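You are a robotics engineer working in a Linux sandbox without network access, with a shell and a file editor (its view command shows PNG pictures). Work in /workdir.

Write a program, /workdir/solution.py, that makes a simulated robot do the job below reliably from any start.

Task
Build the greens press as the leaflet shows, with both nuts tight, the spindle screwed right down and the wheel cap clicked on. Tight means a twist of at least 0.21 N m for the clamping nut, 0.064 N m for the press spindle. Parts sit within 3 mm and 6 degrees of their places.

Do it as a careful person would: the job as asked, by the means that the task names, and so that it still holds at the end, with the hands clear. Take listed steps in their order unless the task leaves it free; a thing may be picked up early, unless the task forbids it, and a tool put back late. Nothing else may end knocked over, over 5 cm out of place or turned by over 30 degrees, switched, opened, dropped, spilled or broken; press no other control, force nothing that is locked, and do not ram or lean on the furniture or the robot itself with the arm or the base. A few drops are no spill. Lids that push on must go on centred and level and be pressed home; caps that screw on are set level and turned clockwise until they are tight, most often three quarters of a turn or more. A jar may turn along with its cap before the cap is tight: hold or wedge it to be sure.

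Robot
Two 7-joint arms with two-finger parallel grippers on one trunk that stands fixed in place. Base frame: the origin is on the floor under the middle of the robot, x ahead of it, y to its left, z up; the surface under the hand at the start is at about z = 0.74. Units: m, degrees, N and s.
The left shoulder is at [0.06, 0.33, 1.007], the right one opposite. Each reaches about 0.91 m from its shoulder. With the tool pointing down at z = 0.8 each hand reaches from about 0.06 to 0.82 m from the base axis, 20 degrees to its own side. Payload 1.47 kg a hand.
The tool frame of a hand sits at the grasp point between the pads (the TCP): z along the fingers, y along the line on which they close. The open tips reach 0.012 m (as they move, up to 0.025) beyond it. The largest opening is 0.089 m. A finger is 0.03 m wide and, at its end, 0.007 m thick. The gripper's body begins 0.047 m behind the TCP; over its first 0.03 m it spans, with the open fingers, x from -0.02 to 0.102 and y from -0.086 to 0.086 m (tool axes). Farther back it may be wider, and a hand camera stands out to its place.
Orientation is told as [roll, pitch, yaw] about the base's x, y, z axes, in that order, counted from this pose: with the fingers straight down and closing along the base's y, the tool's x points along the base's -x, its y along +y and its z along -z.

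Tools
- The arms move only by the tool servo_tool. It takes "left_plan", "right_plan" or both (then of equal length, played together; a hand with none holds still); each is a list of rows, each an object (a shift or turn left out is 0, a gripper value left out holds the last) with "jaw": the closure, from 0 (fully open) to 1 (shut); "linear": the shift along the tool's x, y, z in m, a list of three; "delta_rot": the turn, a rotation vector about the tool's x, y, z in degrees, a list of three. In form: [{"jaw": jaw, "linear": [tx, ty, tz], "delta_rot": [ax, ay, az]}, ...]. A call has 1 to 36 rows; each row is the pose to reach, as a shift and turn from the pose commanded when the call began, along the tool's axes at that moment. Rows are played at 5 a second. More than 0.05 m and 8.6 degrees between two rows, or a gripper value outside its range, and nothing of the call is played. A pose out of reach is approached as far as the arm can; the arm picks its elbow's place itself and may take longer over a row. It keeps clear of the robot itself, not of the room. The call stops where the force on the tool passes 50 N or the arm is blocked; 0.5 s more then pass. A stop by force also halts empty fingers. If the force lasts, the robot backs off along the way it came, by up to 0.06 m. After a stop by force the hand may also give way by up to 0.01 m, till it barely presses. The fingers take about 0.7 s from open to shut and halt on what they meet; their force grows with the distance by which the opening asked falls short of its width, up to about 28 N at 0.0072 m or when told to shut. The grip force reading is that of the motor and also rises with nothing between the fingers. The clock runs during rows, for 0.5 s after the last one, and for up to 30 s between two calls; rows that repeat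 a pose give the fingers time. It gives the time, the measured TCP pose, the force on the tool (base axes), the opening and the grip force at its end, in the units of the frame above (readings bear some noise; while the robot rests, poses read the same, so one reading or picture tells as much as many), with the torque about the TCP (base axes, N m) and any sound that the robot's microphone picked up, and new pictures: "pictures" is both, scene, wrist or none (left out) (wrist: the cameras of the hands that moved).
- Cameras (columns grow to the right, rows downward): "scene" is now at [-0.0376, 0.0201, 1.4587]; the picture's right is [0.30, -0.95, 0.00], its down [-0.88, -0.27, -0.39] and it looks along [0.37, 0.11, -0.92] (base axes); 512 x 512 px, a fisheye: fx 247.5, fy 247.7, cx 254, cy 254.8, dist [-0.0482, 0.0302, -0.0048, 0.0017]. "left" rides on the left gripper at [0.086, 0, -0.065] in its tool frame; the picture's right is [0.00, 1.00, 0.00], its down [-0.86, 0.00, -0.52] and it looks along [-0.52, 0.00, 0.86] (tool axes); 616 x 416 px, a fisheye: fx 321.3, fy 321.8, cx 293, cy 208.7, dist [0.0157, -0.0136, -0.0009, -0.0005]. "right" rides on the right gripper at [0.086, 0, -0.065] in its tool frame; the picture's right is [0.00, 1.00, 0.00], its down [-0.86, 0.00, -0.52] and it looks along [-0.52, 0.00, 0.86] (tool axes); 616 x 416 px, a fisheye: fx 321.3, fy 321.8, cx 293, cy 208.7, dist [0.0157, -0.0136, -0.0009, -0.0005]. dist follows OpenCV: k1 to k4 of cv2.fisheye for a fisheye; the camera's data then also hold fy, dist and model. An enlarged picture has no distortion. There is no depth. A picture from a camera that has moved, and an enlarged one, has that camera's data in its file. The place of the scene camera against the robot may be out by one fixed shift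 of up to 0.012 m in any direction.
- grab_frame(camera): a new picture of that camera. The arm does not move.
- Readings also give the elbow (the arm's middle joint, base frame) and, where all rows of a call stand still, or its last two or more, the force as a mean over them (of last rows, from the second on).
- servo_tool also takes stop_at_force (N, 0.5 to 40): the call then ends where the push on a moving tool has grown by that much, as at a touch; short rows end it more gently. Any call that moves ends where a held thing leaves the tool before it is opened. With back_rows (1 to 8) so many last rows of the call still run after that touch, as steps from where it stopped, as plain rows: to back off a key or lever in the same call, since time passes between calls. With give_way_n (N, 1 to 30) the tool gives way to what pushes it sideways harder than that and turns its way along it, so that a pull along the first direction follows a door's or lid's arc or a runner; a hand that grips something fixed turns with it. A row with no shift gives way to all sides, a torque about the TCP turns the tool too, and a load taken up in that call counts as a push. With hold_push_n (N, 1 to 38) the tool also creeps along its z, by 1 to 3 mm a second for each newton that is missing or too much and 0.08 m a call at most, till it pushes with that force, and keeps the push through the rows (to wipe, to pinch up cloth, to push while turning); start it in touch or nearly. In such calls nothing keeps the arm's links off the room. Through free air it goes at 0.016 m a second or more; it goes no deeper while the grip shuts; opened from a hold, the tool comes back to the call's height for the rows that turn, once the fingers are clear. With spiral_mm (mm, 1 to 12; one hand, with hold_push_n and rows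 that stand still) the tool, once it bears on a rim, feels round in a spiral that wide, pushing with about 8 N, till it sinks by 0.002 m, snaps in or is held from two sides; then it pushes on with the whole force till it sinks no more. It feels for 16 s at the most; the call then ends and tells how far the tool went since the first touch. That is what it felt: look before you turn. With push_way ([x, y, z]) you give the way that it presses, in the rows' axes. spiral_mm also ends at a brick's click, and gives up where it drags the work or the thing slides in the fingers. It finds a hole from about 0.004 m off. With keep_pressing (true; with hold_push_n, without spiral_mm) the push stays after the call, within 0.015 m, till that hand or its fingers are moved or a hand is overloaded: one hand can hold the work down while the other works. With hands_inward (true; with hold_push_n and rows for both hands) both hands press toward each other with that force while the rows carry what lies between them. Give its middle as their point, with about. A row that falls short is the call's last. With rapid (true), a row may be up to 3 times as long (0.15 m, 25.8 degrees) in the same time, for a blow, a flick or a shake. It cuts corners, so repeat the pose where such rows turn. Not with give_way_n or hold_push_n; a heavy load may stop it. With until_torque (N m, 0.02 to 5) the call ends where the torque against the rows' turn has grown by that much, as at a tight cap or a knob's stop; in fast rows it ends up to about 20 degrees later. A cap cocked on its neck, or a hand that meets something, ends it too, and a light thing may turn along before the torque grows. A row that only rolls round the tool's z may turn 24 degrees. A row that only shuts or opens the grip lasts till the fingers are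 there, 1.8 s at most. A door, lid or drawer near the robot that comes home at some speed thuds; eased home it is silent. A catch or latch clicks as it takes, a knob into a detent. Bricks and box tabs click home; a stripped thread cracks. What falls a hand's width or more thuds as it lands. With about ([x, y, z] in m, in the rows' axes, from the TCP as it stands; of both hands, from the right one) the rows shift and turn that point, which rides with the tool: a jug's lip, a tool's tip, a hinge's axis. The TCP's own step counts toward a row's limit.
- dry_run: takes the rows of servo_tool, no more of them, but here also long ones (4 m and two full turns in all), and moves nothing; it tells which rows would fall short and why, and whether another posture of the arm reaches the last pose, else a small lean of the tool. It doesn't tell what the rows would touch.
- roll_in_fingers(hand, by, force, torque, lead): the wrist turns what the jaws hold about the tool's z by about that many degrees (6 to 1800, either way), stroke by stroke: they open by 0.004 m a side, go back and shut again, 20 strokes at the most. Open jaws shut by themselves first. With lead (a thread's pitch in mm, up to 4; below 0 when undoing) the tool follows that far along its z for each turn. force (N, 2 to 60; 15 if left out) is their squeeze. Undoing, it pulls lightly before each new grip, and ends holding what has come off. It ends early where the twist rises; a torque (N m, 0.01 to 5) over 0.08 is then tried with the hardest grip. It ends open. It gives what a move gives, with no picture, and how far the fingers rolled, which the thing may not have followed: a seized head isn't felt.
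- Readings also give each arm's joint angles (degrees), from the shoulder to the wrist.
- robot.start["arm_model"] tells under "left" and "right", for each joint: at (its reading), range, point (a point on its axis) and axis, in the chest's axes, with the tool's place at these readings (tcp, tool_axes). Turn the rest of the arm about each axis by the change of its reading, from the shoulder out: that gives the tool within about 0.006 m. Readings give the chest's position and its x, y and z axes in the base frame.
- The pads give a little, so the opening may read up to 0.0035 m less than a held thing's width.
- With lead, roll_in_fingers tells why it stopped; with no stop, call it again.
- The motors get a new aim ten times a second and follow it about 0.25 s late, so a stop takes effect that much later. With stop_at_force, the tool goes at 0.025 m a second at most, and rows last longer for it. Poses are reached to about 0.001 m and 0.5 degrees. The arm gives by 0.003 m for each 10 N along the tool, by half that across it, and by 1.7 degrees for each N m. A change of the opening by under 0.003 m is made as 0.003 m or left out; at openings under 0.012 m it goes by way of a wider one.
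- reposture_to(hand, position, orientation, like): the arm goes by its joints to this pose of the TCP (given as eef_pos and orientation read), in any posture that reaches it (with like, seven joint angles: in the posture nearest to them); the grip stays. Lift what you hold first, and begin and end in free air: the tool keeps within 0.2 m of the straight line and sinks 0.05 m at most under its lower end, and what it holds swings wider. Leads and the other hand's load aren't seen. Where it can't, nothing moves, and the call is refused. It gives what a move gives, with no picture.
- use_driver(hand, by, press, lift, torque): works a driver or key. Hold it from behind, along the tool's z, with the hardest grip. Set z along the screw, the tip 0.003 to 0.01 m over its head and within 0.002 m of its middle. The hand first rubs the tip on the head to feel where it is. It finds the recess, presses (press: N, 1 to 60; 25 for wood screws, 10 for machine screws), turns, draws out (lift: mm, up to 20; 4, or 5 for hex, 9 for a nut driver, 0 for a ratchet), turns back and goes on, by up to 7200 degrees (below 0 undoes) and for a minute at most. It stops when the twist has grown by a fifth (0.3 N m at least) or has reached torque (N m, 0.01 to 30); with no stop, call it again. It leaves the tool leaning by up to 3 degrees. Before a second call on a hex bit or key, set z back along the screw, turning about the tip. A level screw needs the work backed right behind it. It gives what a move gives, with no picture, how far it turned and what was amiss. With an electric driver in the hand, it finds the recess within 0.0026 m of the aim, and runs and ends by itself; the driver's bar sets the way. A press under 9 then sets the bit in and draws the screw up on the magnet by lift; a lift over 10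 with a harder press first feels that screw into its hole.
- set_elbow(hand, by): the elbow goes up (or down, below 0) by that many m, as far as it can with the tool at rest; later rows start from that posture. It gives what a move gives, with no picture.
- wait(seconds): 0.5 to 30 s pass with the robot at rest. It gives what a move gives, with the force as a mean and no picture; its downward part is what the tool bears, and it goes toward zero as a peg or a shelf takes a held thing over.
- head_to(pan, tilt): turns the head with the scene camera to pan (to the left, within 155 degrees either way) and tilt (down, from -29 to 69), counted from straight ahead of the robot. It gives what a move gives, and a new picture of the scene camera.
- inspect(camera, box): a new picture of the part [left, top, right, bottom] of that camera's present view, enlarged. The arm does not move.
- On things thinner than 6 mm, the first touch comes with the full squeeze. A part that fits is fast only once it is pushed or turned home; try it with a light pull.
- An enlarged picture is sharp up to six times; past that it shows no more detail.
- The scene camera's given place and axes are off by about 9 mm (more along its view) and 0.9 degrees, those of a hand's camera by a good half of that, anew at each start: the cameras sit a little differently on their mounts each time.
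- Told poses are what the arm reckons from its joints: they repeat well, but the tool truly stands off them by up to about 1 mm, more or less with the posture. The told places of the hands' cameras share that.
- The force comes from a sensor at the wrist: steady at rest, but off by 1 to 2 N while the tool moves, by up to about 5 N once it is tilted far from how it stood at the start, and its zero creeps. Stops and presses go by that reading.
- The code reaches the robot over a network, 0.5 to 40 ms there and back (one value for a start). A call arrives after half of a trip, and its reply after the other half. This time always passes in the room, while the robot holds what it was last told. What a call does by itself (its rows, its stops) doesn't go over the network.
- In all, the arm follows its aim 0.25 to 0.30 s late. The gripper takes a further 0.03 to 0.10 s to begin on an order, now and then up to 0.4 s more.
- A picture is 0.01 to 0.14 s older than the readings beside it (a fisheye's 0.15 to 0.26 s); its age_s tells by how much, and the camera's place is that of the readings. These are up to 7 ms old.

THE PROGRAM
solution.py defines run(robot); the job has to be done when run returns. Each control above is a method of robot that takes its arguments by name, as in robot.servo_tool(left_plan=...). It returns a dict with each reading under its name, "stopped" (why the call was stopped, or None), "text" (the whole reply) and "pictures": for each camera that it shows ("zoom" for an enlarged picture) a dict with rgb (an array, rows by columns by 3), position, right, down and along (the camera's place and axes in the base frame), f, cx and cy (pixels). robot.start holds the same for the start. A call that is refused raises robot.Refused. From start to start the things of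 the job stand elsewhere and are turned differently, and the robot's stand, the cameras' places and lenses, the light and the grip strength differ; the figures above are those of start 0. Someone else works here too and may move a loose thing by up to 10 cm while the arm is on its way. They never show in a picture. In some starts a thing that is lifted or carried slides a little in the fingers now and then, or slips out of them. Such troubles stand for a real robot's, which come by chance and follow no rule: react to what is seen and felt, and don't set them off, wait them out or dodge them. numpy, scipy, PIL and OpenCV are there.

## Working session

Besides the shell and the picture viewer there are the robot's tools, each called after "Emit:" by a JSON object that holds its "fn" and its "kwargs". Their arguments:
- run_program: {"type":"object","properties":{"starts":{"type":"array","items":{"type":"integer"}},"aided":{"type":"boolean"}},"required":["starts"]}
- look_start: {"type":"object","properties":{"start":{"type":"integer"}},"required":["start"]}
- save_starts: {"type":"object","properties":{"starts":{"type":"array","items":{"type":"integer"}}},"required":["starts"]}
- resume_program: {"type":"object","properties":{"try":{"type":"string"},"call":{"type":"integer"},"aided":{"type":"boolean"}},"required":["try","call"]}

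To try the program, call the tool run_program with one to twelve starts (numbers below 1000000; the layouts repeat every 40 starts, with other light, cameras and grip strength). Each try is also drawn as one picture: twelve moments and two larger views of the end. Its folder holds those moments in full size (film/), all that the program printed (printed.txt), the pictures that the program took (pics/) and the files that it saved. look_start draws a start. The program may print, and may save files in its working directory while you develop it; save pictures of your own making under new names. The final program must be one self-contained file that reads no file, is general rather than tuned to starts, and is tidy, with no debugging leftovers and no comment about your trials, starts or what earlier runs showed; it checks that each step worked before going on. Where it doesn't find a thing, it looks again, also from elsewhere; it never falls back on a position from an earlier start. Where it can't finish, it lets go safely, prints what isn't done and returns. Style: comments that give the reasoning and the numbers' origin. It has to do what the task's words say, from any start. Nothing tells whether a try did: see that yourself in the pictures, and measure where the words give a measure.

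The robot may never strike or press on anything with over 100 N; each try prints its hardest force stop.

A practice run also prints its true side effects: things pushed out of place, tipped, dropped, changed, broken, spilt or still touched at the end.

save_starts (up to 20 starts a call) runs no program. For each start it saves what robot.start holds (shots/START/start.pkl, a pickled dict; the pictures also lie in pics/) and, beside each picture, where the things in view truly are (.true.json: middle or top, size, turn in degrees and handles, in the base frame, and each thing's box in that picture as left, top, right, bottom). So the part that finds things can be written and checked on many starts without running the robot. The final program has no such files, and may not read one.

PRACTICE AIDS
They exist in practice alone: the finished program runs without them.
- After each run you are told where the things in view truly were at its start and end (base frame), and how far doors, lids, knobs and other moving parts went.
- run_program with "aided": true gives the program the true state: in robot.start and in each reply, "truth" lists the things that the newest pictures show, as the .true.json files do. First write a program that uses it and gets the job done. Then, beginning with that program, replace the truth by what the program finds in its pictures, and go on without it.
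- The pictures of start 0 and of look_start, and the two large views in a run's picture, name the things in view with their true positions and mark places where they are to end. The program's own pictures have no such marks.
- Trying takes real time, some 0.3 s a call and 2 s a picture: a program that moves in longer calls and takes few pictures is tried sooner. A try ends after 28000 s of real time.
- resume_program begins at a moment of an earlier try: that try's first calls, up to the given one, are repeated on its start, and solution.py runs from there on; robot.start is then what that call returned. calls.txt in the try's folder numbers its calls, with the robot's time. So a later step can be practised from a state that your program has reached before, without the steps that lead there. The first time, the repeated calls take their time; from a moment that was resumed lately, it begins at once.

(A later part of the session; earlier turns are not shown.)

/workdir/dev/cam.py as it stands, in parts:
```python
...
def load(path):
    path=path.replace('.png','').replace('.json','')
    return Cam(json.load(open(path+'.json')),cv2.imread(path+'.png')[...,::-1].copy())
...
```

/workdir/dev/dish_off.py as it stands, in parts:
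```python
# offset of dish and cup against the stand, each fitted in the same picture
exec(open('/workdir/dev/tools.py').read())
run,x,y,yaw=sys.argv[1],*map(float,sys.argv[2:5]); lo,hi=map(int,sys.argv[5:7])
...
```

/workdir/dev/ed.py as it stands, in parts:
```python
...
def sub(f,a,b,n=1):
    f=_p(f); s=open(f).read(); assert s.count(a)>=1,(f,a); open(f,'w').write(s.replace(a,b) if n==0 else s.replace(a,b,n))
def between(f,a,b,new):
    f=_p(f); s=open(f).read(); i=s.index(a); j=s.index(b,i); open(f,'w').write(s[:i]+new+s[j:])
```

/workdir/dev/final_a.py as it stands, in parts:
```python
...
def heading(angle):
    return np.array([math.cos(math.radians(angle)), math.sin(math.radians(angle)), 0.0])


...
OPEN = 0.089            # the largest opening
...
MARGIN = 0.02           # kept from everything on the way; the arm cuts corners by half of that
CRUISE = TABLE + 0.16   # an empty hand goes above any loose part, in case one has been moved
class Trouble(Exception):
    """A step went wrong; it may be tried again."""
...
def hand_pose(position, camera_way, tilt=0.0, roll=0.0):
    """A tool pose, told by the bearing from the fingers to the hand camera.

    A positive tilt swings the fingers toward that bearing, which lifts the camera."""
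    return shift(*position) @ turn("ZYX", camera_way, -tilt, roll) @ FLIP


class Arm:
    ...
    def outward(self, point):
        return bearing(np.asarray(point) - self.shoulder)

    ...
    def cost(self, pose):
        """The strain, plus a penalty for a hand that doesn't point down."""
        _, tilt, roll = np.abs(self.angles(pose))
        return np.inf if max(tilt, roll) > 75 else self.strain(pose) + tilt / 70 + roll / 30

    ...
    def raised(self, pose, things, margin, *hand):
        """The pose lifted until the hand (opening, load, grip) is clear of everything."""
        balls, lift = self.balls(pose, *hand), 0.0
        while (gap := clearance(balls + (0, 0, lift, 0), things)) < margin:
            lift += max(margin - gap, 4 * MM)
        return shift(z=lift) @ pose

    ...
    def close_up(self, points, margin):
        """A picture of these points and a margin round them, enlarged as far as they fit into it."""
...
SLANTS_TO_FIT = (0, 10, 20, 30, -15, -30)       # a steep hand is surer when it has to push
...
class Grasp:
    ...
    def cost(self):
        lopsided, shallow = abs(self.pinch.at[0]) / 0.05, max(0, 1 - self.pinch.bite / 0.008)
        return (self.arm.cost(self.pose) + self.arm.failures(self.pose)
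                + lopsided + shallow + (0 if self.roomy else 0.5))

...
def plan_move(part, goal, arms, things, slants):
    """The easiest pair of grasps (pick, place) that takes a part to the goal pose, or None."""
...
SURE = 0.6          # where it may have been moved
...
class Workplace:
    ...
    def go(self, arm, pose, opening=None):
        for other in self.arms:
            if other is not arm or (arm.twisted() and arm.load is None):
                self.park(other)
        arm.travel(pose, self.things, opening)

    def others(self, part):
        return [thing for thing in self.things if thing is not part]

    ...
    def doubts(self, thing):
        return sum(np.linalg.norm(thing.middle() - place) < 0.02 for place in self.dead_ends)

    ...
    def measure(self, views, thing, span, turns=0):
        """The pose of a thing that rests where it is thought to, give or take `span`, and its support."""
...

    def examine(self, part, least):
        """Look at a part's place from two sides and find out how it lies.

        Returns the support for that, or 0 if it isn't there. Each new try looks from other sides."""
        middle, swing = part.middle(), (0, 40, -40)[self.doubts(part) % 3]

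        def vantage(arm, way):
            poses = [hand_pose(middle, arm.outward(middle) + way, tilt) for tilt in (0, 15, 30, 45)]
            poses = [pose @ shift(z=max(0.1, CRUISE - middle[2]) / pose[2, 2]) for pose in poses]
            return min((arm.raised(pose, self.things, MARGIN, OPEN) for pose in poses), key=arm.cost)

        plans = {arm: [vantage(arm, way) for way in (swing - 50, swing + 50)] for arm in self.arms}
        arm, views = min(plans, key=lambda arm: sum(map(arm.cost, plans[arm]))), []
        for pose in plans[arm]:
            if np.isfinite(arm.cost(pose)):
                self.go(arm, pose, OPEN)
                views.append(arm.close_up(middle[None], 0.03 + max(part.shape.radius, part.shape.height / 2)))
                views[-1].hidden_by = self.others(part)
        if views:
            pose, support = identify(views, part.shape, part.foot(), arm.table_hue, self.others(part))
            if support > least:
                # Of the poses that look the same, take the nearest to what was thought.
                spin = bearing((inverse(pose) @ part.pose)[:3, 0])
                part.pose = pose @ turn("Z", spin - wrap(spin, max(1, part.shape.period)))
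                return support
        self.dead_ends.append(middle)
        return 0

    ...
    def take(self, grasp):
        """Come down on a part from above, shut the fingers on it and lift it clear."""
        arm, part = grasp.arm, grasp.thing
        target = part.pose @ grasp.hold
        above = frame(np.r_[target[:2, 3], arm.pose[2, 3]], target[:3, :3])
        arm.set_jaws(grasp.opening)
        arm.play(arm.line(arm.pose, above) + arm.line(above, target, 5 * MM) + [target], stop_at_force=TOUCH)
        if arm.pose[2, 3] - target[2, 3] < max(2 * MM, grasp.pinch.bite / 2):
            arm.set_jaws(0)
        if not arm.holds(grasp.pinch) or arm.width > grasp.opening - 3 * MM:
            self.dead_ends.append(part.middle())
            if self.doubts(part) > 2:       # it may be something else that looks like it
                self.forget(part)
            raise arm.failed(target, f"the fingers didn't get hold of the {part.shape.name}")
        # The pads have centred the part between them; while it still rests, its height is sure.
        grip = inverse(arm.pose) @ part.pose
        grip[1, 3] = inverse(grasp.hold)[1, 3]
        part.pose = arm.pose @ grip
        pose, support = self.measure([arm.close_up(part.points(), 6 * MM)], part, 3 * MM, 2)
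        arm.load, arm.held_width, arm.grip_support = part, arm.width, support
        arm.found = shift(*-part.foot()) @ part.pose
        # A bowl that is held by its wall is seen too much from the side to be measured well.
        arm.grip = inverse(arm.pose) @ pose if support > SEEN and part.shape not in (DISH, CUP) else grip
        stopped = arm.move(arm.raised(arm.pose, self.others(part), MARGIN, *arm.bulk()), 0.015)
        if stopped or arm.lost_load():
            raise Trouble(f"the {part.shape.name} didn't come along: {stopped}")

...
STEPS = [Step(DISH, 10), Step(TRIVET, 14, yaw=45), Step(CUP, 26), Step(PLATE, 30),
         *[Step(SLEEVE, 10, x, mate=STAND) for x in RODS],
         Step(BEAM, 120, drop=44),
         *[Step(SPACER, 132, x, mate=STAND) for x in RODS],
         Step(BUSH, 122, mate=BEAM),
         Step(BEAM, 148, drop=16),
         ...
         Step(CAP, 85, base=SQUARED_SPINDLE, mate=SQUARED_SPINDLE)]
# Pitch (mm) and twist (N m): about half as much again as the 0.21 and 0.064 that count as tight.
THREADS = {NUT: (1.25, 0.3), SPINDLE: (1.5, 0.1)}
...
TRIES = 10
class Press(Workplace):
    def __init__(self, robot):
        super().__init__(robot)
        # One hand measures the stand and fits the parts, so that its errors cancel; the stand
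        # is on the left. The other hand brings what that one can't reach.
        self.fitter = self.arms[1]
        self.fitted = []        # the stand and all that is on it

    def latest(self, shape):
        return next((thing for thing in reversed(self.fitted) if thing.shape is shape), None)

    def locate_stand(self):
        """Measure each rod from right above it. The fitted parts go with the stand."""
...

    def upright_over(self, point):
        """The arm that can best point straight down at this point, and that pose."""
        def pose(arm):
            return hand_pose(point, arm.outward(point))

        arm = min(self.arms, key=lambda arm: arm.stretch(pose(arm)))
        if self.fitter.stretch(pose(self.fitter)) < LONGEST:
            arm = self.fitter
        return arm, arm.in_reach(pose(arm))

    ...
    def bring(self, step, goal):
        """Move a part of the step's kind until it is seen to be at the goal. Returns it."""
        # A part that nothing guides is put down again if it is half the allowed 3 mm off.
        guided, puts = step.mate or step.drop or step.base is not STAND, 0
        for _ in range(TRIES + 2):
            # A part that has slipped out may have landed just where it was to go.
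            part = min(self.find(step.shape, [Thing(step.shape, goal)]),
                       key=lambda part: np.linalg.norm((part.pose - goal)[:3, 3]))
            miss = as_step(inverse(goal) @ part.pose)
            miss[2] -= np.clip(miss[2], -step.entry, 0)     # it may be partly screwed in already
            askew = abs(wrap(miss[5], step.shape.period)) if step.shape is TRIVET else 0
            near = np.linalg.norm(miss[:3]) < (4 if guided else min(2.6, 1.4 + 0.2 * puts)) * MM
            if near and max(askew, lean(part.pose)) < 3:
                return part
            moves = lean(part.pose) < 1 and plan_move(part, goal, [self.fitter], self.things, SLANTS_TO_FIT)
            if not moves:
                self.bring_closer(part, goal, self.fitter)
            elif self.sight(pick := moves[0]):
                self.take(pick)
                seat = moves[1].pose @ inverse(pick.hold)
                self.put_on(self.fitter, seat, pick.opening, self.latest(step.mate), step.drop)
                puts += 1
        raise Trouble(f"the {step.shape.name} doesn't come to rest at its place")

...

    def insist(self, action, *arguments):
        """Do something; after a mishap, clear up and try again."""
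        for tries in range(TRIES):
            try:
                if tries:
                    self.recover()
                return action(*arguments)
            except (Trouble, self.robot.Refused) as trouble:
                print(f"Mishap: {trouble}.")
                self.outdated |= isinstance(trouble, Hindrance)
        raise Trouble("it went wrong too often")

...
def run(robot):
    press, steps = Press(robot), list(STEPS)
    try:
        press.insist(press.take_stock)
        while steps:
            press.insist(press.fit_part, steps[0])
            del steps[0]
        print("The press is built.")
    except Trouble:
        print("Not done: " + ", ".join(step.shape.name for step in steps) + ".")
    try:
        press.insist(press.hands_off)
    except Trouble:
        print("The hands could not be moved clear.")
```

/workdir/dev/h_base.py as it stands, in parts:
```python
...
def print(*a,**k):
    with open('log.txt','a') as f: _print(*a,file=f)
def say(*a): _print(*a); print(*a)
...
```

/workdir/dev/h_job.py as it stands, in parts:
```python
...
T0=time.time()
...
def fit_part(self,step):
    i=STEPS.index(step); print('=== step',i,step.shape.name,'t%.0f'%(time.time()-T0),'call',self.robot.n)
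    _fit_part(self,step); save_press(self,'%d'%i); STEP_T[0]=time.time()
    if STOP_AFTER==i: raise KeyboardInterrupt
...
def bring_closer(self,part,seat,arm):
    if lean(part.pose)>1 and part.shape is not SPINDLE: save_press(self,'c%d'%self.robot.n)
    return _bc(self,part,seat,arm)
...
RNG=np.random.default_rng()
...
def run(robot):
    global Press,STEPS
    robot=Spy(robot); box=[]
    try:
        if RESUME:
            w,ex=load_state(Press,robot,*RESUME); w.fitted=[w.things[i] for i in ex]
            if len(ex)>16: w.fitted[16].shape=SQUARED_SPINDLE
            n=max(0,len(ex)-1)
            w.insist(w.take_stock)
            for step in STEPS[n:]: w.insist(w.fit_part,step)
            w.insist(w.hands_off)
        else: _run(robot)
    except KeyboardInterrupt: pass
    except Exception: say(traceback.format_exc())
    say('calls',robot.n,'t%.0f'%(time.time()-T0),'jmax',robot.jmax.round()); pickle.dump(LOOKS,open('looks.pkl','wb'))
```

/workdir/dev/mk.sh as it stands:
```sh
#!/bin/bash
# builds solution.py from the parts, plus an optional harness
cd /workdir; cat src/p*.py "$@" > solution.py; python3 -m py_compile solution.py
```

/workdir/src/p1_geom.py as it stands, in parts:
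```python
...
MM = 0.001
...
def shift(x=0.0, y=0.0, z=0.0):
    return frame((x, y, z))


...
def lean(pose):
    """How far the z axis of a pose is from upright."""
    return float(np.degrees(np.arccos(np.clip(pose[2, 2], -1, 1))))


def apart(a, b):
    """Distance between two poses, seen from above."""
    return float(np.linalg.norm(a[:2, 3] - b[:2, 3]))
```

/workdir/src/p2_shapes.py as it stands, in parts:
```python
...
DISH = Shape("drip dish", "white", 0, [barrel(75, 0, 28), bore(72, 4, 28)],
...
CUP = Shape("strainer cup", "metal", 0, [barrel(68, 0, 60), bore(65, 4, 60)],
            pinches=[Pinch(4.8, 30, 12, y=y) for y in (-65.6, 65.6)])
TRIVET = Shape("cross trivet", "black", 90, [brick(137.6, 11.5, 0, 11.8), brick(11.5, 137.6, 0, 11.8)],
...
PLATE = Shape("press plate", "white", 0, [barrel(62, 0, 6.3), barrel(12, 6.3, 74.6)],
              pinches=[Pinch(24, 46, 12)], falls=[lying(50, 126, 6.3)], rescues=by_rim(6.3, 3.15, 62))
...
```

```bash
cd /workdir; cp -r src src_bak8; cat > /tmp/e1.py <<'EOF'
import sys; sys.path.insert(0,'/workdir/dev')
from ed import *
between('p7_cell','    def examine(self, part, least):','        if views:\n            pose, support = identify','''    def look_at(self, part, arms):
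        """Close-ups of a part's place from two sides, and the arm that took them.

        Each new try looks from other sides."""
        middle, swing = part.middle(), (0, 40, -40)[self.doubts(part) % 3]

        def vantage(arm, way):
            poses = [hand_pose(middle, arm.outward(middle) + way, tilt) for tilt in (0, 15, 30, 45)]
            poses = [pose @ shift(z=max(0.1, CRUISE - middle[2]) / pose[2, 2]) for pose in poses]
            return min((arm.raised(pose, self.things, MARGIN, OPEN) for pose in poses), key=arm.cost)

        plans = {arm: [vantage(arm, way) for way in (swing - 50, swing + 50)] for arm in arms}
        arm, views = min(plans, key=lambda arm: sum(map(arm.cost, plans[arm]))), []
        for pose in plans[arm]:
            if np.isfinite(arm.cost(pose)):
                self.go(arm, pose, OPEN)
                views.append(arm.close_up(middle[None], 0.03 + max(part.shape.radius, part.shape.height / 2)))
                views[-1].hidden_by = self.others(part)
        return views, arm

    def examine(self, part, least):
        """Find out how a part lies. Returns the support for that, or 0 if it isn't there."""
        views, arm = self.look_at(part, self.arms)
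''')
sub('p7_cell','''        self.dead_ends.append(middle)
        return 0''','''        self.dead_ends.append(part.middle())
        return 0''')
sub('p8_job','''# Pitch (mm) and twist''','''STACK = (DISH, TRIVET, CUP, PLATE)      # these merely stand in one another
# Pitch (mm) and twist''')
sub('p8_job','''        self.fitted = []        # the stand and all that is on it
''','''        self.fitted = []        # the stand and all that is on it
        self.refits = 0         # how often the stack had to be put right

    def to_do(self):
        return STEPS[len(self.fitted[1:]):]
''')
sub('p8_job','''    def upright_over(self, point):''','''    def check_stack(self):
        """Putting one part into the stack may shift the others. A part that is no longer
        well within its 3 mm counts as loose again, and so does all that stands on it."""
        stack = self.fitted[1:]
        views, _ = self.look_at(stack[0], [self.fitter])
        for below, part in enumerate(stack if views else ()):
            pose, support = self.measure(views, part, 4 * MM)
            if support > SURE and apart(pose, part.pose) > min(2.8, 2 + 0.2 * self.refits) * MM:
                part.pose, self.refits = pose, self.refits + 1
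                self.loose += stack[below:]
                del self.fitted[1 + below:]
                raise Trouble(f"the {part.shape.name} has been shifted")

    def upright_over(self, point):''')
sub('p8_job','''            moves = lean(part.pose) < 1 and plan_move(part, goal, [self.fitter], self.things, SLANTS_TO_FIT)
            if not moves:
                self.bring_closer(part, goal, self.fitter)
''','''            moves = lean(part.pose) < 1 and plan_move(part, goal, [self.fitter], self.things, SLANTS_TO_FIT)
            if on_top := [thing for thing in self.loose if thing is not part and thing.shape in STACK
                          and apart(thing.pose, goal) < 0.02]:
                top = max(on_top, key=lambda thing: STACK.index(thing.shape))
                self.bring_closer(top, top.pose, self.fitter)
            elif not moves:
                self.bring_closer(part, goal, self.fitter)
''')
sub('p8_job','''    def insist(self, action, *arguments):''','''    def advance(self):
        if self.refits > TRIES:
            raise Trouble("the stack doesn't stay in its place")
        if self.fitted[1:] and self.fitted[-1].shape in STACK:
            self.check_stack()
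        self.fit_part(self.to_do()[0])

    def insist(self, action):''')
sub('p8_job','return action(*arguments)','return action()')
between('p8_job','    press, steps = Press(robot), list(STEPS)','    try:\n        press.insist(press.hands_off)','''    press = Press(robot)
    try:
        press.insist(press.take_stock)
        while press.to_do():
            press.insist(press.advance)
        print("The press is built.")
    except Trouble:
        print("Not done: " + ", ".join(step.shape.name for step in press.to_do()) + ".")
''')
sub('/workdir/dev/h_job.py','''            for step in STEPS[n:]: w.insist(w.fit_part,step)''','''            while w.to_do(): w.insist(w.advance)''')
EOF
python3 /tmp/e1.py; grep -n "def apart" -A4 src/p1_geom.py; sed -n 200,332p src/p2_shapes.py; grep -n "class Thing" -A60 src/p3_vision.py src/p2_shapes.py | head -10; cat src/p4_find.py
```

```text
85:def apart(a, b):
86-    """Distance between two poses, seen from above."""
87-    return float(np.linalg.norm(a[:2, 3] - b[:2, 3]))
88-
89-
# The fingertips stay well off the dish's floor; touching it, they would drag the dish as they open.
DISH = Shape("drip dish", "white", 0, [barrel(75, 0, 28), bore(72, 4, 28)],
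             pinches=[Pinch(4.6, 10, 9, y=y) for y in (-72.7, 72.7)])
CUP = Shape("strainer cup", "metal", 0, [barrel(68, 0, 60), bore(65, 4, 60)],
            pinches=[Pinch(4.8, 30, 12, y=y) for y in (-65.6, 65.6)])
TRIVET = Shape("cross trivet", "black", 90, [brick(137.6, 11.5, 0, 11.8), brick(11.5, 137.6, 0, 11.8)],
               pinches=[Pinch(12, 4, 4, x=x, every=90) for x in (-26, 26)])
PLATE = Shape("press plate", "white", 0, [barrel(62, 0, 6.3), barrel(12, 6.3, 74.6)],
              pinches=[Pinch(24, 46, 12)], falls=[lying(50, 126, 6.3)], rescues=by_rim(6.3, 3.15, 62))
SLEEVE = Shape("long sleeve", "black", 0, [barrel(11, 0, 110, 0.6), bore(5.4, 0, 110, 0.9)],
               rests=[shift(z=8 * MM)], falls=[lying(11, 90, 55)],
               pinches=[Pinch(22, 76, 12), Pinch(22, 62, 6), Pinch(22, 62, 3)])
BEAM = Shape("cross beam", "green", 180, [
    brick(250, 39.9, 0.3, 11.9), slot(25.2, 0.3, 11.9),
    *[bore(5.85, 0.3, 11.9, at=(x, 0)) for x in (-ROD_X, ROD_X)]],
             pinches=[Pinch(40, low, bite, x=x, every=180)
                      for low, bite in ((1.5, 5), (5.5, 2)) for x in (0, -50, 50)])
SPACER = Shape("short spacer", "white", 0, [barrel(11, 0, 16), bore(6, 0, 16)],
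               pinches=[Pinch(22, 2, 7)], **squat(22, 16, 8, reversible=True))
BUSH = Shape("square bush", "brass", 90, [brick(24, 24, 0, 10), brick(36, 36, 10, 26), bore(7, 0, 26)],
             pinches=[Pinch(36, 12, 7, every=90)], **squat(36, 26, 18, every=90, falls=[lying(10, 56)]))
WASHER = Shape("thick washer", "brass", 0, [barrel(13, 0, 8.2, 0.5), bore(4.7, 0, 8.2, 0.5)],
               pinches=[Pinch(26, 1.5, 3)], **squat(26, 8.2, 4.1, reversible=True))
NUT = Shape("clamping nut", "red", 60,
            [barrel(9, 0, 5), barrel(15.6, 5, 17, 0.8, lobes=1.25), bore(4.3, 0, 17)],
            pinches=[Pinch(29.6, 3, 7, every=60)], **squat(31.5, 17, 11, spin=30))
# How the spindle's square is turned matters only once the wheel has to go on it.
SHAFT = [barrel(6.9, 0, 52), barrel(15.5, 52, 67, 0.8), barrel(4, 85, 94, 1)]
SPINDLE = Shape("press spindle", "metal", 0, SHAFT + [barrel(7, 67, 85, drawn=False)],
                rests=[lying(15.7, 80, 52), np.eye(4)],
                pinches=[Pinch(31.5, 54, 9), Pinch(31.5, 44, 11), Pinch(31.5, 44, 6),
                         Pinch(15, 9.5, 4, base=shift(z=59.5 * MM) @ turn("X", 90))])
SQUARED_SPINDLE = Shape("press spindle", "metal", 90, SHAFT + [brick(11.8, 11.8, 67, 85)])
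WHEEL = Shape("hand wheel", "red", 90,
              [barrel(50, 0.9, 10.6), bore(39, 0, 10.6), brick(80, 7.8, 2, 8.9), brick(7.8, 80, 2, 8.9),
               barrel(15, 0.9, 18), slot(13.1, 0, 18)],
              pinches=[Pinch(24, 11, 3, every=90)],     # in line with the spokes the hub grips as 24 mm
              falls=[lying(18, 180), lying(50, 90, 6)],
              rescues=[Pinch(14, 2, 10, y=y, every=90, base=lying(18, 180) @ turn("Z", 45))
                       for y in (-43, 43)] + by_rim(9.7, 5.75, 50))
CAP = Shape("wheel cap", "black", 0, [Solid([(0, 12), (12.4, 12), (15, 0)])],
            pinches=[Pinch(24, 2.5, 4.5)], **squat(24, 15, 7))
BLOCK = Shape("spindle block", "wood", 90, [brick(56, 56, 0, 40), bore(7.9, 4, 40)])
# The part of the rack that one sleeve stands on.
PEG = Shape("rack peg", "wood", 0, [barrel(32, 0, 8), barrel(4, 8, 48)])
# An A3 page that leans back by 30 degrees, away from the robot. Of its base only the front is seen.
LEAFLET = Shape("leaflet", "metal", 180,
                [brick(40, 420, 0, 3), brick(192, 418, 0, 3, at=(77, 0), drawn=False),
                 brick(60, 418, 3, 260, at=(11, 0), drawn=False, slant=0.577)],
                rests=[turn("Z", -90)])


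class Thing:
    def __init__(self, shape, pose):
        self.shape, self.pose = shape, pose

    def middle(self):
        return carry(self.pose, (0, 0, self.shape.height / 2))

    def points(self):
        return carry(self.pose, self.shape.body)

    def foot(self):
        """The point under its middle, at the height of its underside."""
        return np.r_[self.middle()[:2], carry(self.pose, self.shape.rims)[:, 2].min()]

    def hides(self, points, eye):
        back = inverse(self.pose)
        return self.shape.hides(carry(back, points), carry(back, eye))

    def likely_turns(self, most):
        """The turns about the vertical that are worth trying in a search."""
        upright_and_round = self.shape.period == 0 and abs(self.pose[2, 2]) > 0.99
        return (0,) if upright_and_round else np.linspace(-most, most, 1 + 2 * int(np.ceil(most / 4)))

    def distance(self, points):
        return self.shape.distance(carry(inverse(self.pose), points))

    def gap(self, things):
        return min(thing.distance(self.points()).min() for thing in things)

    def overlaps(self, other, share=0.1):
        """Whether the other one takes up this share of its room."""
        return (other.distance(self.points()) < 0.5 * MM).mean() > share

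    def sunk(self, things, offset):
        """The share of it that would be in the table or these things if it were shifted so (mm)."""
        points = self.points() + np.multiply(offset, MM)
        gaps = [points[:, 2] - TABLE] + [thing.distance(points) for thing in things]
        return (np.min(gaps, axis=0) < 0).mean()

    def has_room(self, things):
        """Whether it can be there beside these things, if a pose may be 3 mm out."""
        near = [thing for thing in things if self.gap([thing]) < 6 * MM]
        offsets = product((0, -3, 3), (0, -3, 3), (0, 1, 4, -2))
        return any(self.sunk(near, offset) < 0.015 for offset in offsets)


def clearance(balls, things):
    """The smallest gap between balls (x, y, z, radius) and the table or these things."""
    gap = (balls[:, 2] - balls[:, 3]).min() - TABLE
    for thing in things:
        bound = np.hypot(thing.shape.radius, thing.shape.height / 2)
        near = balls[np.linalg.norm(balls[:, :3] - thing.middle(), axis=1) - balls[:, 3] < bound + gap]
        if len(near):
            gap = min(gap, (thing.distance(near[:, :3]) - near[:, 3]).min())
    return gap


def hand_balls(opening):
    """Balls (x, y, z, radius) that fill the hand, in the tool's frame; sizes from pictures of it.

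    The fingers are true to size. The rest is some 5 mm stouter than it is."""
    face, tip = opening / 2 / MM, tip_length(opening) / MM
    finger = ([(x, face + 3.5, tip - 3.5, 3.5) for x in (-11.5, -5.7, 0, 5.7, 11.5)]
              + [(x, face + 6.5, tip - z, 6.5) for x in (-8.5, 0, 8.5) for z in (13, 22, 31, 40)]
              + [(x, face + y, tip - z, 9) for x in (-9, 9)
                 for y, z in ((9, 50), (18, 52), (28, 58), (37, 66), (32, 78))]
              + [(0, 32, -72, 25), (0, 24, -100, 35), (0, 14, -140, 45)])
    rest = [(0, 0, -72, 25), (0, 0, -185, 48), (0, 0, -240, 58), (0, 50, -160, 28), (-42, 0, -85, 22),
            (-42, 0, -108, 22), (94, 0, -78, 29), (65, 0, -100, 22), (40, 0, -120, 22)]
    return np.vstack([finger, np.multiply(finger, (1, -1, 1, 1)), rest]) * MM


def tip_length(opening):
    """How far the fingertips reach beyond the TCP; they swing on 55 mm links."""
    return float(np.sqrt(0.055 ** 2 - (opening / 2 - 0.009) ** 2) - 0.0305)


def carry_balls(pose, balls):
    return np.c_[carry(pose, balls[:, :3]), balls[:, 3]]


src/p2_shapes.py:252:class Thing:
src/p2_shapes.py-253-    def __init__(self, shape, pose):
src/p2_shapes.py-254-        self.shape, self.pose = shape, pose
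src/p2_shapes.py-255-
src/p2_shapes.py-256-    def middle(self):
src/p2_shapes.py-257-        return carry(self.pose, (0, 0, self.shape.height / 2))
src/p2_shapes.py-258-
src/p2_shapes.py-259-    def points(self):
src/p2_shapes.py-260-        return carry(self.pose, self.shape.body)
src/p2_shapes.py-261-
# --------------------------------------------------------------------------
# Finding things anywhere on the table: first by colour, then by their edges
# --------------------------------------------------------------------------

class Survey:
    """Views of the table, laid over a grid of cells and layers above it.

    The colours of `screens` are not taken for those of the cells that they hide."""

    CELL, LAYER = 2.5 * MM, 8 * MM
    AREA = ((0.1, 1.05), (-0.55, 0.95))     # a little more than the hands reach, in x and y
    # Where a dropped part may lie: on the table, on a flat part, on the press plate, on a fitted beam.
    PERCHES = (0, 10 * MM, 36 * MM, 132 * MM, 160 * MM)

    def __init__(self, views, screens=()):
        self.views, self.colours = views, [view.colours(view.table_hue()) for view in views]
        self.layers, self.maps = {}, {}
        self.grid = np.stack(np.meshgrid(*[np.arange(*span, self.CELL) for span in self.AREA],
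                                         indexing="ij"), axis=-1)
        solid = [self.room(screens, (number + 0.5) * self.LAYER) < 1.5 * MM
                 for number in range(33 if screens else 0)]     # up to the leaflet's top
        self.skylines = [self.skyline(view, solid) for view in views]
        # The table top is the convex hull of the larger patches of its colour.
        blue = sum(((seen & BITS["table"] > 0) - 0.5) * weight for seen, weight, _ in self.layer(0)) > 0
        blue = cv2.morphologyEx(blue.astype(np.uint8), cv2.MORPH_OPEN, np.ones((9, 9)))
        self.table = np.zeros_like(blue)
        if blue.any():
            cv2.fillConvexPoly(self.table, cv2.convexHull(cv2.findNonZero(blue)), 1)
        # How far each cell is from the table's edge; negative outside.
        self.inland = self.CELL * (cv2.distanceTransform(self.table, cv2.DIST_L2, 3)
                                   - cv2.distanceTransform(1 - self.table, cv2.DIST_L2, 3))

    def skyline(self, view, solid):
        """For each pixel, the highest layer in which its ray goes through a solid cell."""
        eye, highest = view.pose[:3, 3], np.zeros(view.open.shape, np.uint8)
        ground = view.on_level(np.dstack(np.indices(highest.shape)[::-1]), TABLE)
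        for number, cells in enumerate(solid):
            points = ground + (eye - ground) * (number + 0.5) * self.LAYER / (eye[2] - TABLE)
            places = ((points[..., 1::-1] - self.grid[0, 0, ::-1]) / self.CELL).astype(np.float32)
            highest[cv2.remap(cells.astype(np.uint8), places, None, cv2.INTER_NEAREST) > 0] = number
        return highest

    def layer(self, number):
        """For each view: the colours seen at a layer's cells, their weight, and if nothing is in front."""
        if number not in self.layers:
            points = np.insert(self.grid, 2, TABLE + (number + 0.5) * self.LAYER, axis=2).astype(np.float32)
            self.layers[number] = []
            for view, colours, skyline in zip(self.views, self.colours, self.skylines):
                pixels, rays = view.pixels(points).astype(np.float32), view.pose[:3, 3] - points
                # Steep views count most, since little is hidden from them.
                steep = (rays[..., 2] / np.linalg.norm(rays, axis=2)) ** 6
                weight = (255 * steep * (steep > 0.02) * view.shows(pixels)).astype(np.uint8)
                seen, highest = (cv2.remap(image, pixels, None, cv2.INTER_NEAREST)
                                 for image in (colours, skyline))
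                self.layers[number].append((seen, weight, highest <= number))
        return self.layers[number]

    def evidence(self, colour, number):
        """Three maps: that a cell is filled with this colour, that it is free, and that it is unlike it.

        One view that sees the table or a wooden holder through a cell proves it free.
        Beyond the table's edge the grey floor tells little either way."""
        if (colour, number) not in self.maps:
            filled, total, free = np.zeros((3, *self.table.shape), np.float32)
            for seen, weight, clear in self.layer(number):
                own, ground = seen & BITS[colour] > 0, seen & (BITS["table"] | BITS["wood"]) > 0
                filled, total = filled + own * clear * weight, total + clear * weight
                free = np.maximum(free, (weight > 0) * ~own * np.float32(0.4 + 0.6 * ground))
            self.maps[colour, number] = (filled / (total + 0.3) * np.float32(0.7 + 0.3 * self.table),
                                         np.where(self.table, free, np.float32(0.8)), np.ceil(free))
        return self.maps[colour, number]

    def average(self, colour, kind, points):
        """The mean evidence at these points, with their origin put on each cell in turn."""
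        return sum(np.roll(self.evidence(colour, int(max(0, z) / self.LAYER))[kind],
                           (-round(x / self.CELL), -round(y / self.CELL)), axis=(0, 1))
                   for x, y, z in points) / len(points)

    def room(self, things, height=2 * MM):
        """A map of how far each cell is from these things at a height above the table, up to 0.1 m."""
        room = np.full(self.grid.shape[:2], 0.1)
        for thing in things:
            near = np.abs(self.grid - thing.middle()[:2]).max(axis=2) < thing.shape.radius + 0.1
            points = np.insert(self.grid[near], 2, TABLE + height, axis=1)
            room[near] = np.minimum(room[near], thing.distance(points))
        return room

    def matches(self, shape, rest, height, allowed, count, least):
        """The allowed places at this height where the shape's colour fills it and ends round it."""
        bulk = carry(rest, shape.body)
        # The border: points a little outside the shape, as seen from above.
        ways = np.random.default_rng(0).uniform(0, 360, len(bulk))
        border = bulk + (5 * MM + shape.radius / 8) * np.array([heading(way) for way in ways])
        plumb = border[:, None] * (1, 1, 0) + np.linspace((0, 0, MM), (0, 0, bulk[:, 2].max()), 30)
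        gaps = shape.distance(carry(inverse(rest), plumb)).min(axis=1)
        border = border[gaps > 0.6 * gaps.max()][:32]

        yaws = shape.yaws(rest, 9 * MM)
        poses = [standing(0, 0, height, yaw) for yaw in yaws]
        # Squaring the border's share tells a whole thing from the rim of a larger one.
        scores = np.array([self.average(shape.colour, 0, carry(pose, bulk[:32])) * allowed
                           * self.average(shape.colour, 2 if height else 1, carry(pose, border)) ** 2
                           for pose in poses])
        size = np.linalg.norm(bulk[:, :2], axis=1).max()
        for _ in range(count):
            k, i, j = np.unravel_index(scores.argmax(), scores.shape)
            if scores[k, i, j] < least:
                break
            yield scores[k, i, j], Thing(shape, shift(*self.grid[i, j], TABLE) @ poses[k] @ rest)
            near = np.linalg.norm(self.grid - self.grid[i, j], axis=2) < max(0.02, size / 2)
            # A long thing may lie the other way round, so that stays open.
            alike = (np.abs(wrap(yaws - yaws[k])) < 95) | (abs(rest[2, 2]) > 0.99)
            scores[alike[:, None, None] & near] = 0

    def within(self, points, distance):
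        """A map of the cells this close to any of these points."""
        return np.any([np.linalg.norm(self.grid - point[:2], axis=2) < distance for point in points], axis=0)

    def detect(self, shape, known, area, strayed=False, hints=()):
        """Likely things of this shape in an area, besides the known ones, as (score, thing); best first.

        A part that has strayed may lie any way up, and on top of others. `hints` are poses to try."""
        self.maps = {key: maps for key, maps in self.maps.items() if key[0] == shape.colour}    # saves memory
        # Parts may overhang the table. Only the wooden block shares its place with another thing.
        area, solid = area & (self.inland > -4 * MM), [other for other in known if other.shape is not BLOCK]
        leads = [(0.9, Thing(shape, pose)) for pose in hints]
        if shape is SPINDLE:
            leads += [(0.9, Thing(shape, other.pose)) for other in known if other.shape is BLOCK]
        # The floor, the wall and the stand are grey and white, which makes for many false leads.
        many = 14 if shape.radius < 0.02 else 5
        # The leaflet's drawings look like parts, and nothing stays on its slope.
        area &= self.room([other for other in known if other.shape is LEAFLET]) > 0.012
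        for height in self.PERCHES if strayed else (0,):
            allowed = area & (self.room(solid, height + (5 if strayed else 2) * MM) > 0)
            if height:
                allowed &= self.room(known, height - 7 * MM) < 0
            count, least = many if height < 0.02 else 3, 0.1 if strayed else 0.2
            for rest in (*shape.rests, *shape.falls * strayed) if allowed.any() else ():
                leads += self.matches(shape, rest, height, allowed, count, least)
        for view in self.views:
            view.hidden_by = known
        results = []
        for colour, thing in leads:
            body = thing.points()
            views = sorted(self.views, key=lambda view: view.scale(thing.middle())
                           * view.sees(body[:30]).mean())[-2:]
            span = 6 * MM + max(shape.radius, shape.height * np.sin(np.radians(lean(thing.pose)))) / 8
            thing.pose, support = fit(
                views, shape, search(views, shape, thing.pose, span, thing.likely_turns(8)),
                [0.005, 0.005, 0.004 * strayed, 3 * strayed, 3 * strayed, 4], span / 3)
            # What is mostly hidden may match by chance, with the colour of what hides it.
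            screens = [other for other in known
                       if other.shape is LEAFLET or (strayed and other.shape.colour == shape.colour)]
            hidden = np.any([other.hides(body, views[-1].pose[:3, 3]) for other in screens], axis=0).mean()
            results.append((colour * support * (1 - hidden), thing))
        found, taken = [], list(known)
        for score, thing in sorted(results, key=lambda result: -result[0]):
            if not any(thing.overlaps(other, 0.35 if strayed else 0.1) for other in taken):
                found.append((score, thing))
                taken.append(thing)
        return found
```

```bash
cd /workdir; cat > dev/h_mis.py <<'EOF'

STOP_AFTER=4; STEP_LIMIT=1500
MODE=0
while True:
    try: os.mkdir('/workdir/dev/modes/%d'%MODE); break
    except FileExistsError: MODE+=1
    except Exception: MODE=int(RNG.integers(4)); break
MODE%=4; DONE=[0]
say('MODE',MODE)
_bring2=Press.bring
def bring2(self,step,goal):
    if not DONE[0] and (MODE,step.shape) in ((0,DISH),(1,CUP)):
        DONE[0]=1; goal=shift(*(heading(RNG.uniform(0,360))*2.7*MM))@goal; print('  GOAL SHIFTED')
    return _bring2(self,step,goal)
Press.bring=bring2
_cs=Press.check_stack
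def check_stack(self):
    if MODE<2 and DONE[0]<2:
        if len(self.fitted)<5: return
        DONE[0]=2
    print(' CHECK t%.0f'%(time.time()-T0)); _cs(self); print(' CHECKED t%.0f'%(time.time()-T0))
Press.check_stack=check_stack
_aim=Workplace.aim_at
def aim_at(self,arm,seat,mate):
    if not DONE[0] and (MODE,arm.load.shape) in ((2,CUP),(3,PLATE)):
        DONE[0]=1; seat=shift(*(heading(RNG.uniform(0,360))*6.5*MM))@seat; print('  MISAIMED')
    return _aim(self,arm,seat,mate)
Workplace.aim_at=aim_at
EOF
rm -rf dev/modes; mkdir -p dev/modes; chmod 777 dev/modes; dev/mk.sh dev/h_base.py dev/h_job.py dev/h_mis.py; nproc; free -m
```

```text
2
               total        used        free      shared  buff/cache   available
Mem:            3984         365        3477          13         395        3618
Swap:              0           0           0
```

Emit:
{"fn": "run_program", "kwargs": {"starts": [335,332,334,336]}}

```text
start 335: the program ran to its end; ended at 356 s after 193 calls; force stops 0; side effects: none; picture: runs/050_start335/film.png
truly, at the start (base frame, m): press stand middle [0.681, 0.142, 0.83], turned -81.0 degrees; drip dish middle [0.675, 0.388, 0.754], turned -86.0 degrees; cross trivet middle [0.572, 0.605, 0.746], turned 128.0 degrees; strainer cup middle [0.487, 0.392, 0.77], turned 80.0 degrees; press plate middle [0.676, -0.092, 0.777], turned -87.0 degrees; long sleeve middle [0.754, 0.568, 0.803], turned -87.0 degrees; cross beam middle [0.426, 0.154, 0.746], turned -90.0 degrees; short spacer middle [0.441, -0.217, 0.748], turned 44.0 degrees; thick washer middle [0.691, -0.329, 0.744], turned 8.0 degrees; long sleeve middle [0.757, 0.512, 0.803], turned -87.0 degrees; cross beam middle [0.519, 0.146, 0.746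], turned -94.0 degrees; short spacer middle [0.768, -0.156, 0.748], turned 90.0 degrees; thick washer middle [0.513, -0.17, 0.744], turned -178.0 degrees; square bush middle [0.447, -0.112, 0.753], turned 69.0 degrees; hand wheel middle [0.54, -0.075, 0.749], turned -90.0 degrees; clamping nut middle [0.662, -0.248, 0.748], turned -104.0 degrees
truly, at the end (base frame, m): press stand middle [0.681, 0.142, 0.83], turned -81.0 degrees; drip dish middle [0.68, 0.141, 0.764], turned -168.0 degrees; cross trivet middle [0.68, 0.14, 0.76], turned 54.0 degrees; strainer cup middle [0.681, 0.144, 0.796], turned -1.0 degrees; press plate middle [0.681, 0.142, 0.807], turned -78.0 degrees; long sleeve middle [0.754, 0.568, 0.803], turned -87.0 degrees; cross beam middle [0.426, 0.154, 0.746], turned -90.0 degrees; short spacer middle [0.441, -0.217, 0.748], turned 44.0 degrees; thick washer middle [0.691, -0.329, 0.744], turned 8.0 degrees; long sleeve middle [0.665, 0.245, 0.805], turned -78.0 degrees; cross beam middle [0.519, 0.146, 0.746], turned -94.0 degrees; short spacer middle [0.768, -0.156, 0.748], turned 90.0 degrees; thick washer middle [0.513, -0.17, 0.744], turned -178.0 degrees; square bush middle [0.447, -0.112, 0.753], turned 69.0 degrees; hand wheel middle [0.54, -0.075, 0.749], turned -90.0 degrees; clamping nut middle [0.662, -0.248, 0.748], turned -104.0 degrees
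MODE 1
calls 193 t402 jmax [ 67.  53.  54. 139.  41.  84. 139.]

start 332: the program ran to its end; ended at 809 s after 477 calls; force stops 0; side effects: none; picture: runs/050_start332/film.png
truly, at the start (base frame, m): press stand middle [0.68, 0.153, 0.83], turned -86.0 degrees; drip dish middle [0.658, 0.386, 0.754], turned -90.0 degrees; cross trivet middle [0.654, 0.583, 0.746], turned 131.0 degrees; strainer cup middle [0.475, 0.352, 0.77], turned -86.0 degrees; press plate middle [0.695, -0.079, 0.777], turned -94.0 degrees; long sleeve middle [0.802, 0.578, 0.803], turned -79.0 degrees; cross beam middle [0.45, 0.116, 0.746], turned -87.0 degrees; short spacer middle [0.406, -0.182, 0.748], turned 143.0 degrees; thick washer middle [0.49, -0.316, 0.744], turned 38.0 degrees; long sleeve middle [0.813, 0.523, 0.803], turned -79.0 degrees; cross beam middle [0.521, 0.128, 0.746], turned -89.0 degrees; short spacer middle [0.444, -0.321, 0.748], turned -1.0 degrees; thick washer middle [0.415, -0.239, 0.744], turned 43.0 degrees; square bush middle [0.483, -0.206, 0.753], turned -147.0 degrees; hand wheel middle [0.555, -0.084, 0.749], turned 92.0 degrees; clamping nut middle [0.643, -0.197, 0.748], turned -26.0 degrees
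truly, at the end (base frame, m): press stand middle [0.68, 0.153, 0.83], turned -86.0 degrees; drip dish middle [0.682, 0.154, 0.764], turned -179.0 degrees; strainer cup middle [0.681, 0.154, 0.796], turned -174.0 degrees; press plate middle [0.681, 0.153, 0.807], turned -73.0 degrees; long sleeve middle [0.802, 0.578, 0.803], turned -79.0 degrees; cross beam middle [0.45, 0.116, 0.746], turned -87.0 degrees; short spacer middle [0.406, -0.182, 0.748], turned 143.0 degrees; thick washer middle [0.49, -0.316, 0.744], turned 38.0 degrees; long sleeve middle [0.673, 0.257, 0.805], turned -91.0 degrees; cross beam middle [0.521, 0.128, 0.746], turned -89.0 degrees; short spacer middle [0.444, -0.321, 0.748], turned -1.0 degrees; thick washer middle [0.415, -0.239, 0.744], turned 43.0 degrees; square bush middle [0.483, -0.206, 0.753], turned -147.0 degrees; hand wheel middle [0.555, -0.084, 0.749], turned 92.0 degrees; clamping nut middle [0.643, -0.197, 0.748], turned -26.0 degrees; clamping nut middle [0.543, -0.285, 0.748], turned -7.0 degrees
MODE 3
TROUBLE the press plate didn't come along: stopped in row 6 (left hand): the held thing left the tool; the commanded pose is now the measured one
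TROUBLE the strainer cup has been shifted
TROUBLE the drip dish has been shifted
calls 477 t826 jmax [ 90.  54.  64. 142.  32.  85. 150.]

start 334: the program ran to its end; ended at 678 s after 322 calls; force stops 0; side effects: none; picture: runs/050_start334/film.png
truly, at the start (base frame, m): press stand middle [0.645, 0.14, 0.83], turned -92.0 degrees; drip dish middle [0.64, 0.373, 0.754], turned -95.0 degrees; cross trivet middle [0.609, 0.608, 0.746], turned 80.0 degrees; strainer cup middle [0.422, 0.388, 0.77], turned -88.0 degrees; press plate middle [0.655, -0.11, 0.777], turned -154.0 degrees; long sleeve middle [0.767, 0.53, 0.803], turned -91.0 degrees; cross beam middle [0.388, 0.129, 0.746], turned -87.0 degrees; short spacer middle [0.368, -0.312, 0.748], turned -171.0 degrees; thick washer middle [0.488, -0.247, 0.744], turned 130.0 degrees; long sleeve middle [0.766, 0.474, 0.803], turned -91.0 degrees; cross beam middle [0.459, 0.17, 0.746], turned -92.0 degrees; short spacer middle [0.494, -0.312, 0.748], turned 50.0 degrees; thick washer middle [0.416, -0.253, 0.744], turned -145.0 degrees; square bush middle [0.835, -0.17, 0.753], turned 117.0 degrees; hand wheel middle [0.45, -0.085, 0.749], turned -98.0 degrees; clamping nut middle [0.513, -0.176, 0.748], turned -79.0 degrees
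truly, at the end (base frame, m): press stand middle [0.645, 0.14, 0.83], turned -92.0 degrees; drip dish middle [0.643, 0.139, 0.764], turned -172.0 degrees; cross trivet middle [0.645, 0.139, 0.76], turned 43.0 degrees; strainer cup middle [0.644, 0.141, 0.796], turned -167.0 degrees; press plate middle [0.644, 0.14, 0.807], turned -141.0 degrees; long sleeve middle [0.767, 0.53, 0.803], turned -91.0 degrees; cross beam middle [0.388, 0.129, 0.746], turned -87.0 degrees; short spacer middle [0.368, -0.312, 0.748], turned -171.0 degrees; thick washer middle [0.488, -0.247, 0.744], turned 130.0 degrees; long sleeve middle [0.648, 0.245, 0.805], turned -108.0 degrees; cross beam middle [0.459, 0.17, 0.746], turned -92.0 degrees; short spacer middle [0.494, -0.312, 0.748], turned 50.0 degrees; thick washer middle [0.416, -0.253, 0.744], turned -145.0 degrees; square bush middle [0.835, -0.17, 0.753], turned 117.0 degrees; hand wheel middle [0.45, -0.085, 0.749], turned -98.0 degrees; clamping nut middle [0.513, -0.176, 0.748], turned -79.0 degrees
MODE 0
TROUBLE the drip dish has slipped out
TROUBLE the cross trivet has slipped out
calls 322 t789 jmax [ 98.  76.  74. 156.  47.  85. 150.]

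start 336: the program ran to its end; ended at 592 s after 365 calls; force stops 0; side effects: none; picture: runs/050_start336/film.png
truly, at the start (base frame, m): press stand middle [0.548, 0.222, 0.83], turned -91.0 degrees; drip dish middle [0.572, 0.482, 0.754], turned -88.0 degrees; cross trivet middle [0.475, 0.71, 0.746], turned 107.0 degrees; strainer cup middle [0.377, 0.453, 0.77], turned -87.0 degrees; press plate middle [0.589, -0.045, 0.777], turned 89.0 degrees; long sleeve middle [0.647, 0.683, 0.803], turned -80.0 degrees; cross beam middle [0.345, 0.238, 0.746], turned -91.0 degrees; short spacer middle [0.408, -0.215, 0.748], turned -47.0 degrees; thick washer middle [0.381, -0.1, 0.744], turned -58.0 degrees; long sleeve middle [0.656, 0.628, 0.803], turned -80.0 degrees; cross beam middle [0.416, 0.238, 0.746], turned -90.0 degrees; short spacer middle [0.333, -0.174, 0.748], turned 26.0 degrees; thick washer middle [0.358, -0.038, 0.744], turned 63.0 degrees; square bush middle [0.746, -0.198, 0.753], turned -19.0 degrees; hand wheel middle [0.452, 0.018, 0.749], turned -92.0 degrees; clamping nut middle [0.487, -0.084, 0.748], turned -97.0 degrees
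truly, at the end (base frame, m): press stand middle [0.548, 0.222, 0.83], turned -91.0 degrees; drip dish middle [0.548, 0.221, 0.764], turned -177.0 degrees; cross trivet middle [0.549, 0.221, 0.76], turned 44.0 degrees; strainer cup middle [0.547, 0.221, 0.796], turned -177.0 degrees; press plate middle [0.548, 0.221, 0.807], turned 103.0 degrees; long sleeve middle [0.647, 0.683, 0.803], turned -80.0 degrees; cross beam middle [0.345, 0.238, 0.746], turned -91.0 degrees; short spacer middle [0.408, -0.215, 0.748], turned -47.0 degrees; thick washer middle [0.381, -0.1, 0.744], turned -58.0 degrees; long sleeve middle [0.55, 0.327, 0.805], turned -113.0 degrees; cross beam middle [0.416, 0.238, 0.746], turned -90.0 degrees; short spacer middle [0.333, -0.174, 0.748], turned 26.0 degrees; thick washer middle [0.358, -0.038, 0.744], turned 63.0 degrees; square bush middle [0.746, -0.198, 0.753], turned -19.0 degrees; hand wheel middle [0.452, 0.018, 0.749], turned -92.0 degrees; clamping nut middle [0.487, -0.084, 0.748], turned -97.0 degrees
MODE 2
TROUBLE the drip dish has been shifted
calls 365 t578 jmax [ 82.  54.  55. 156.  59.  86. 138.]
```

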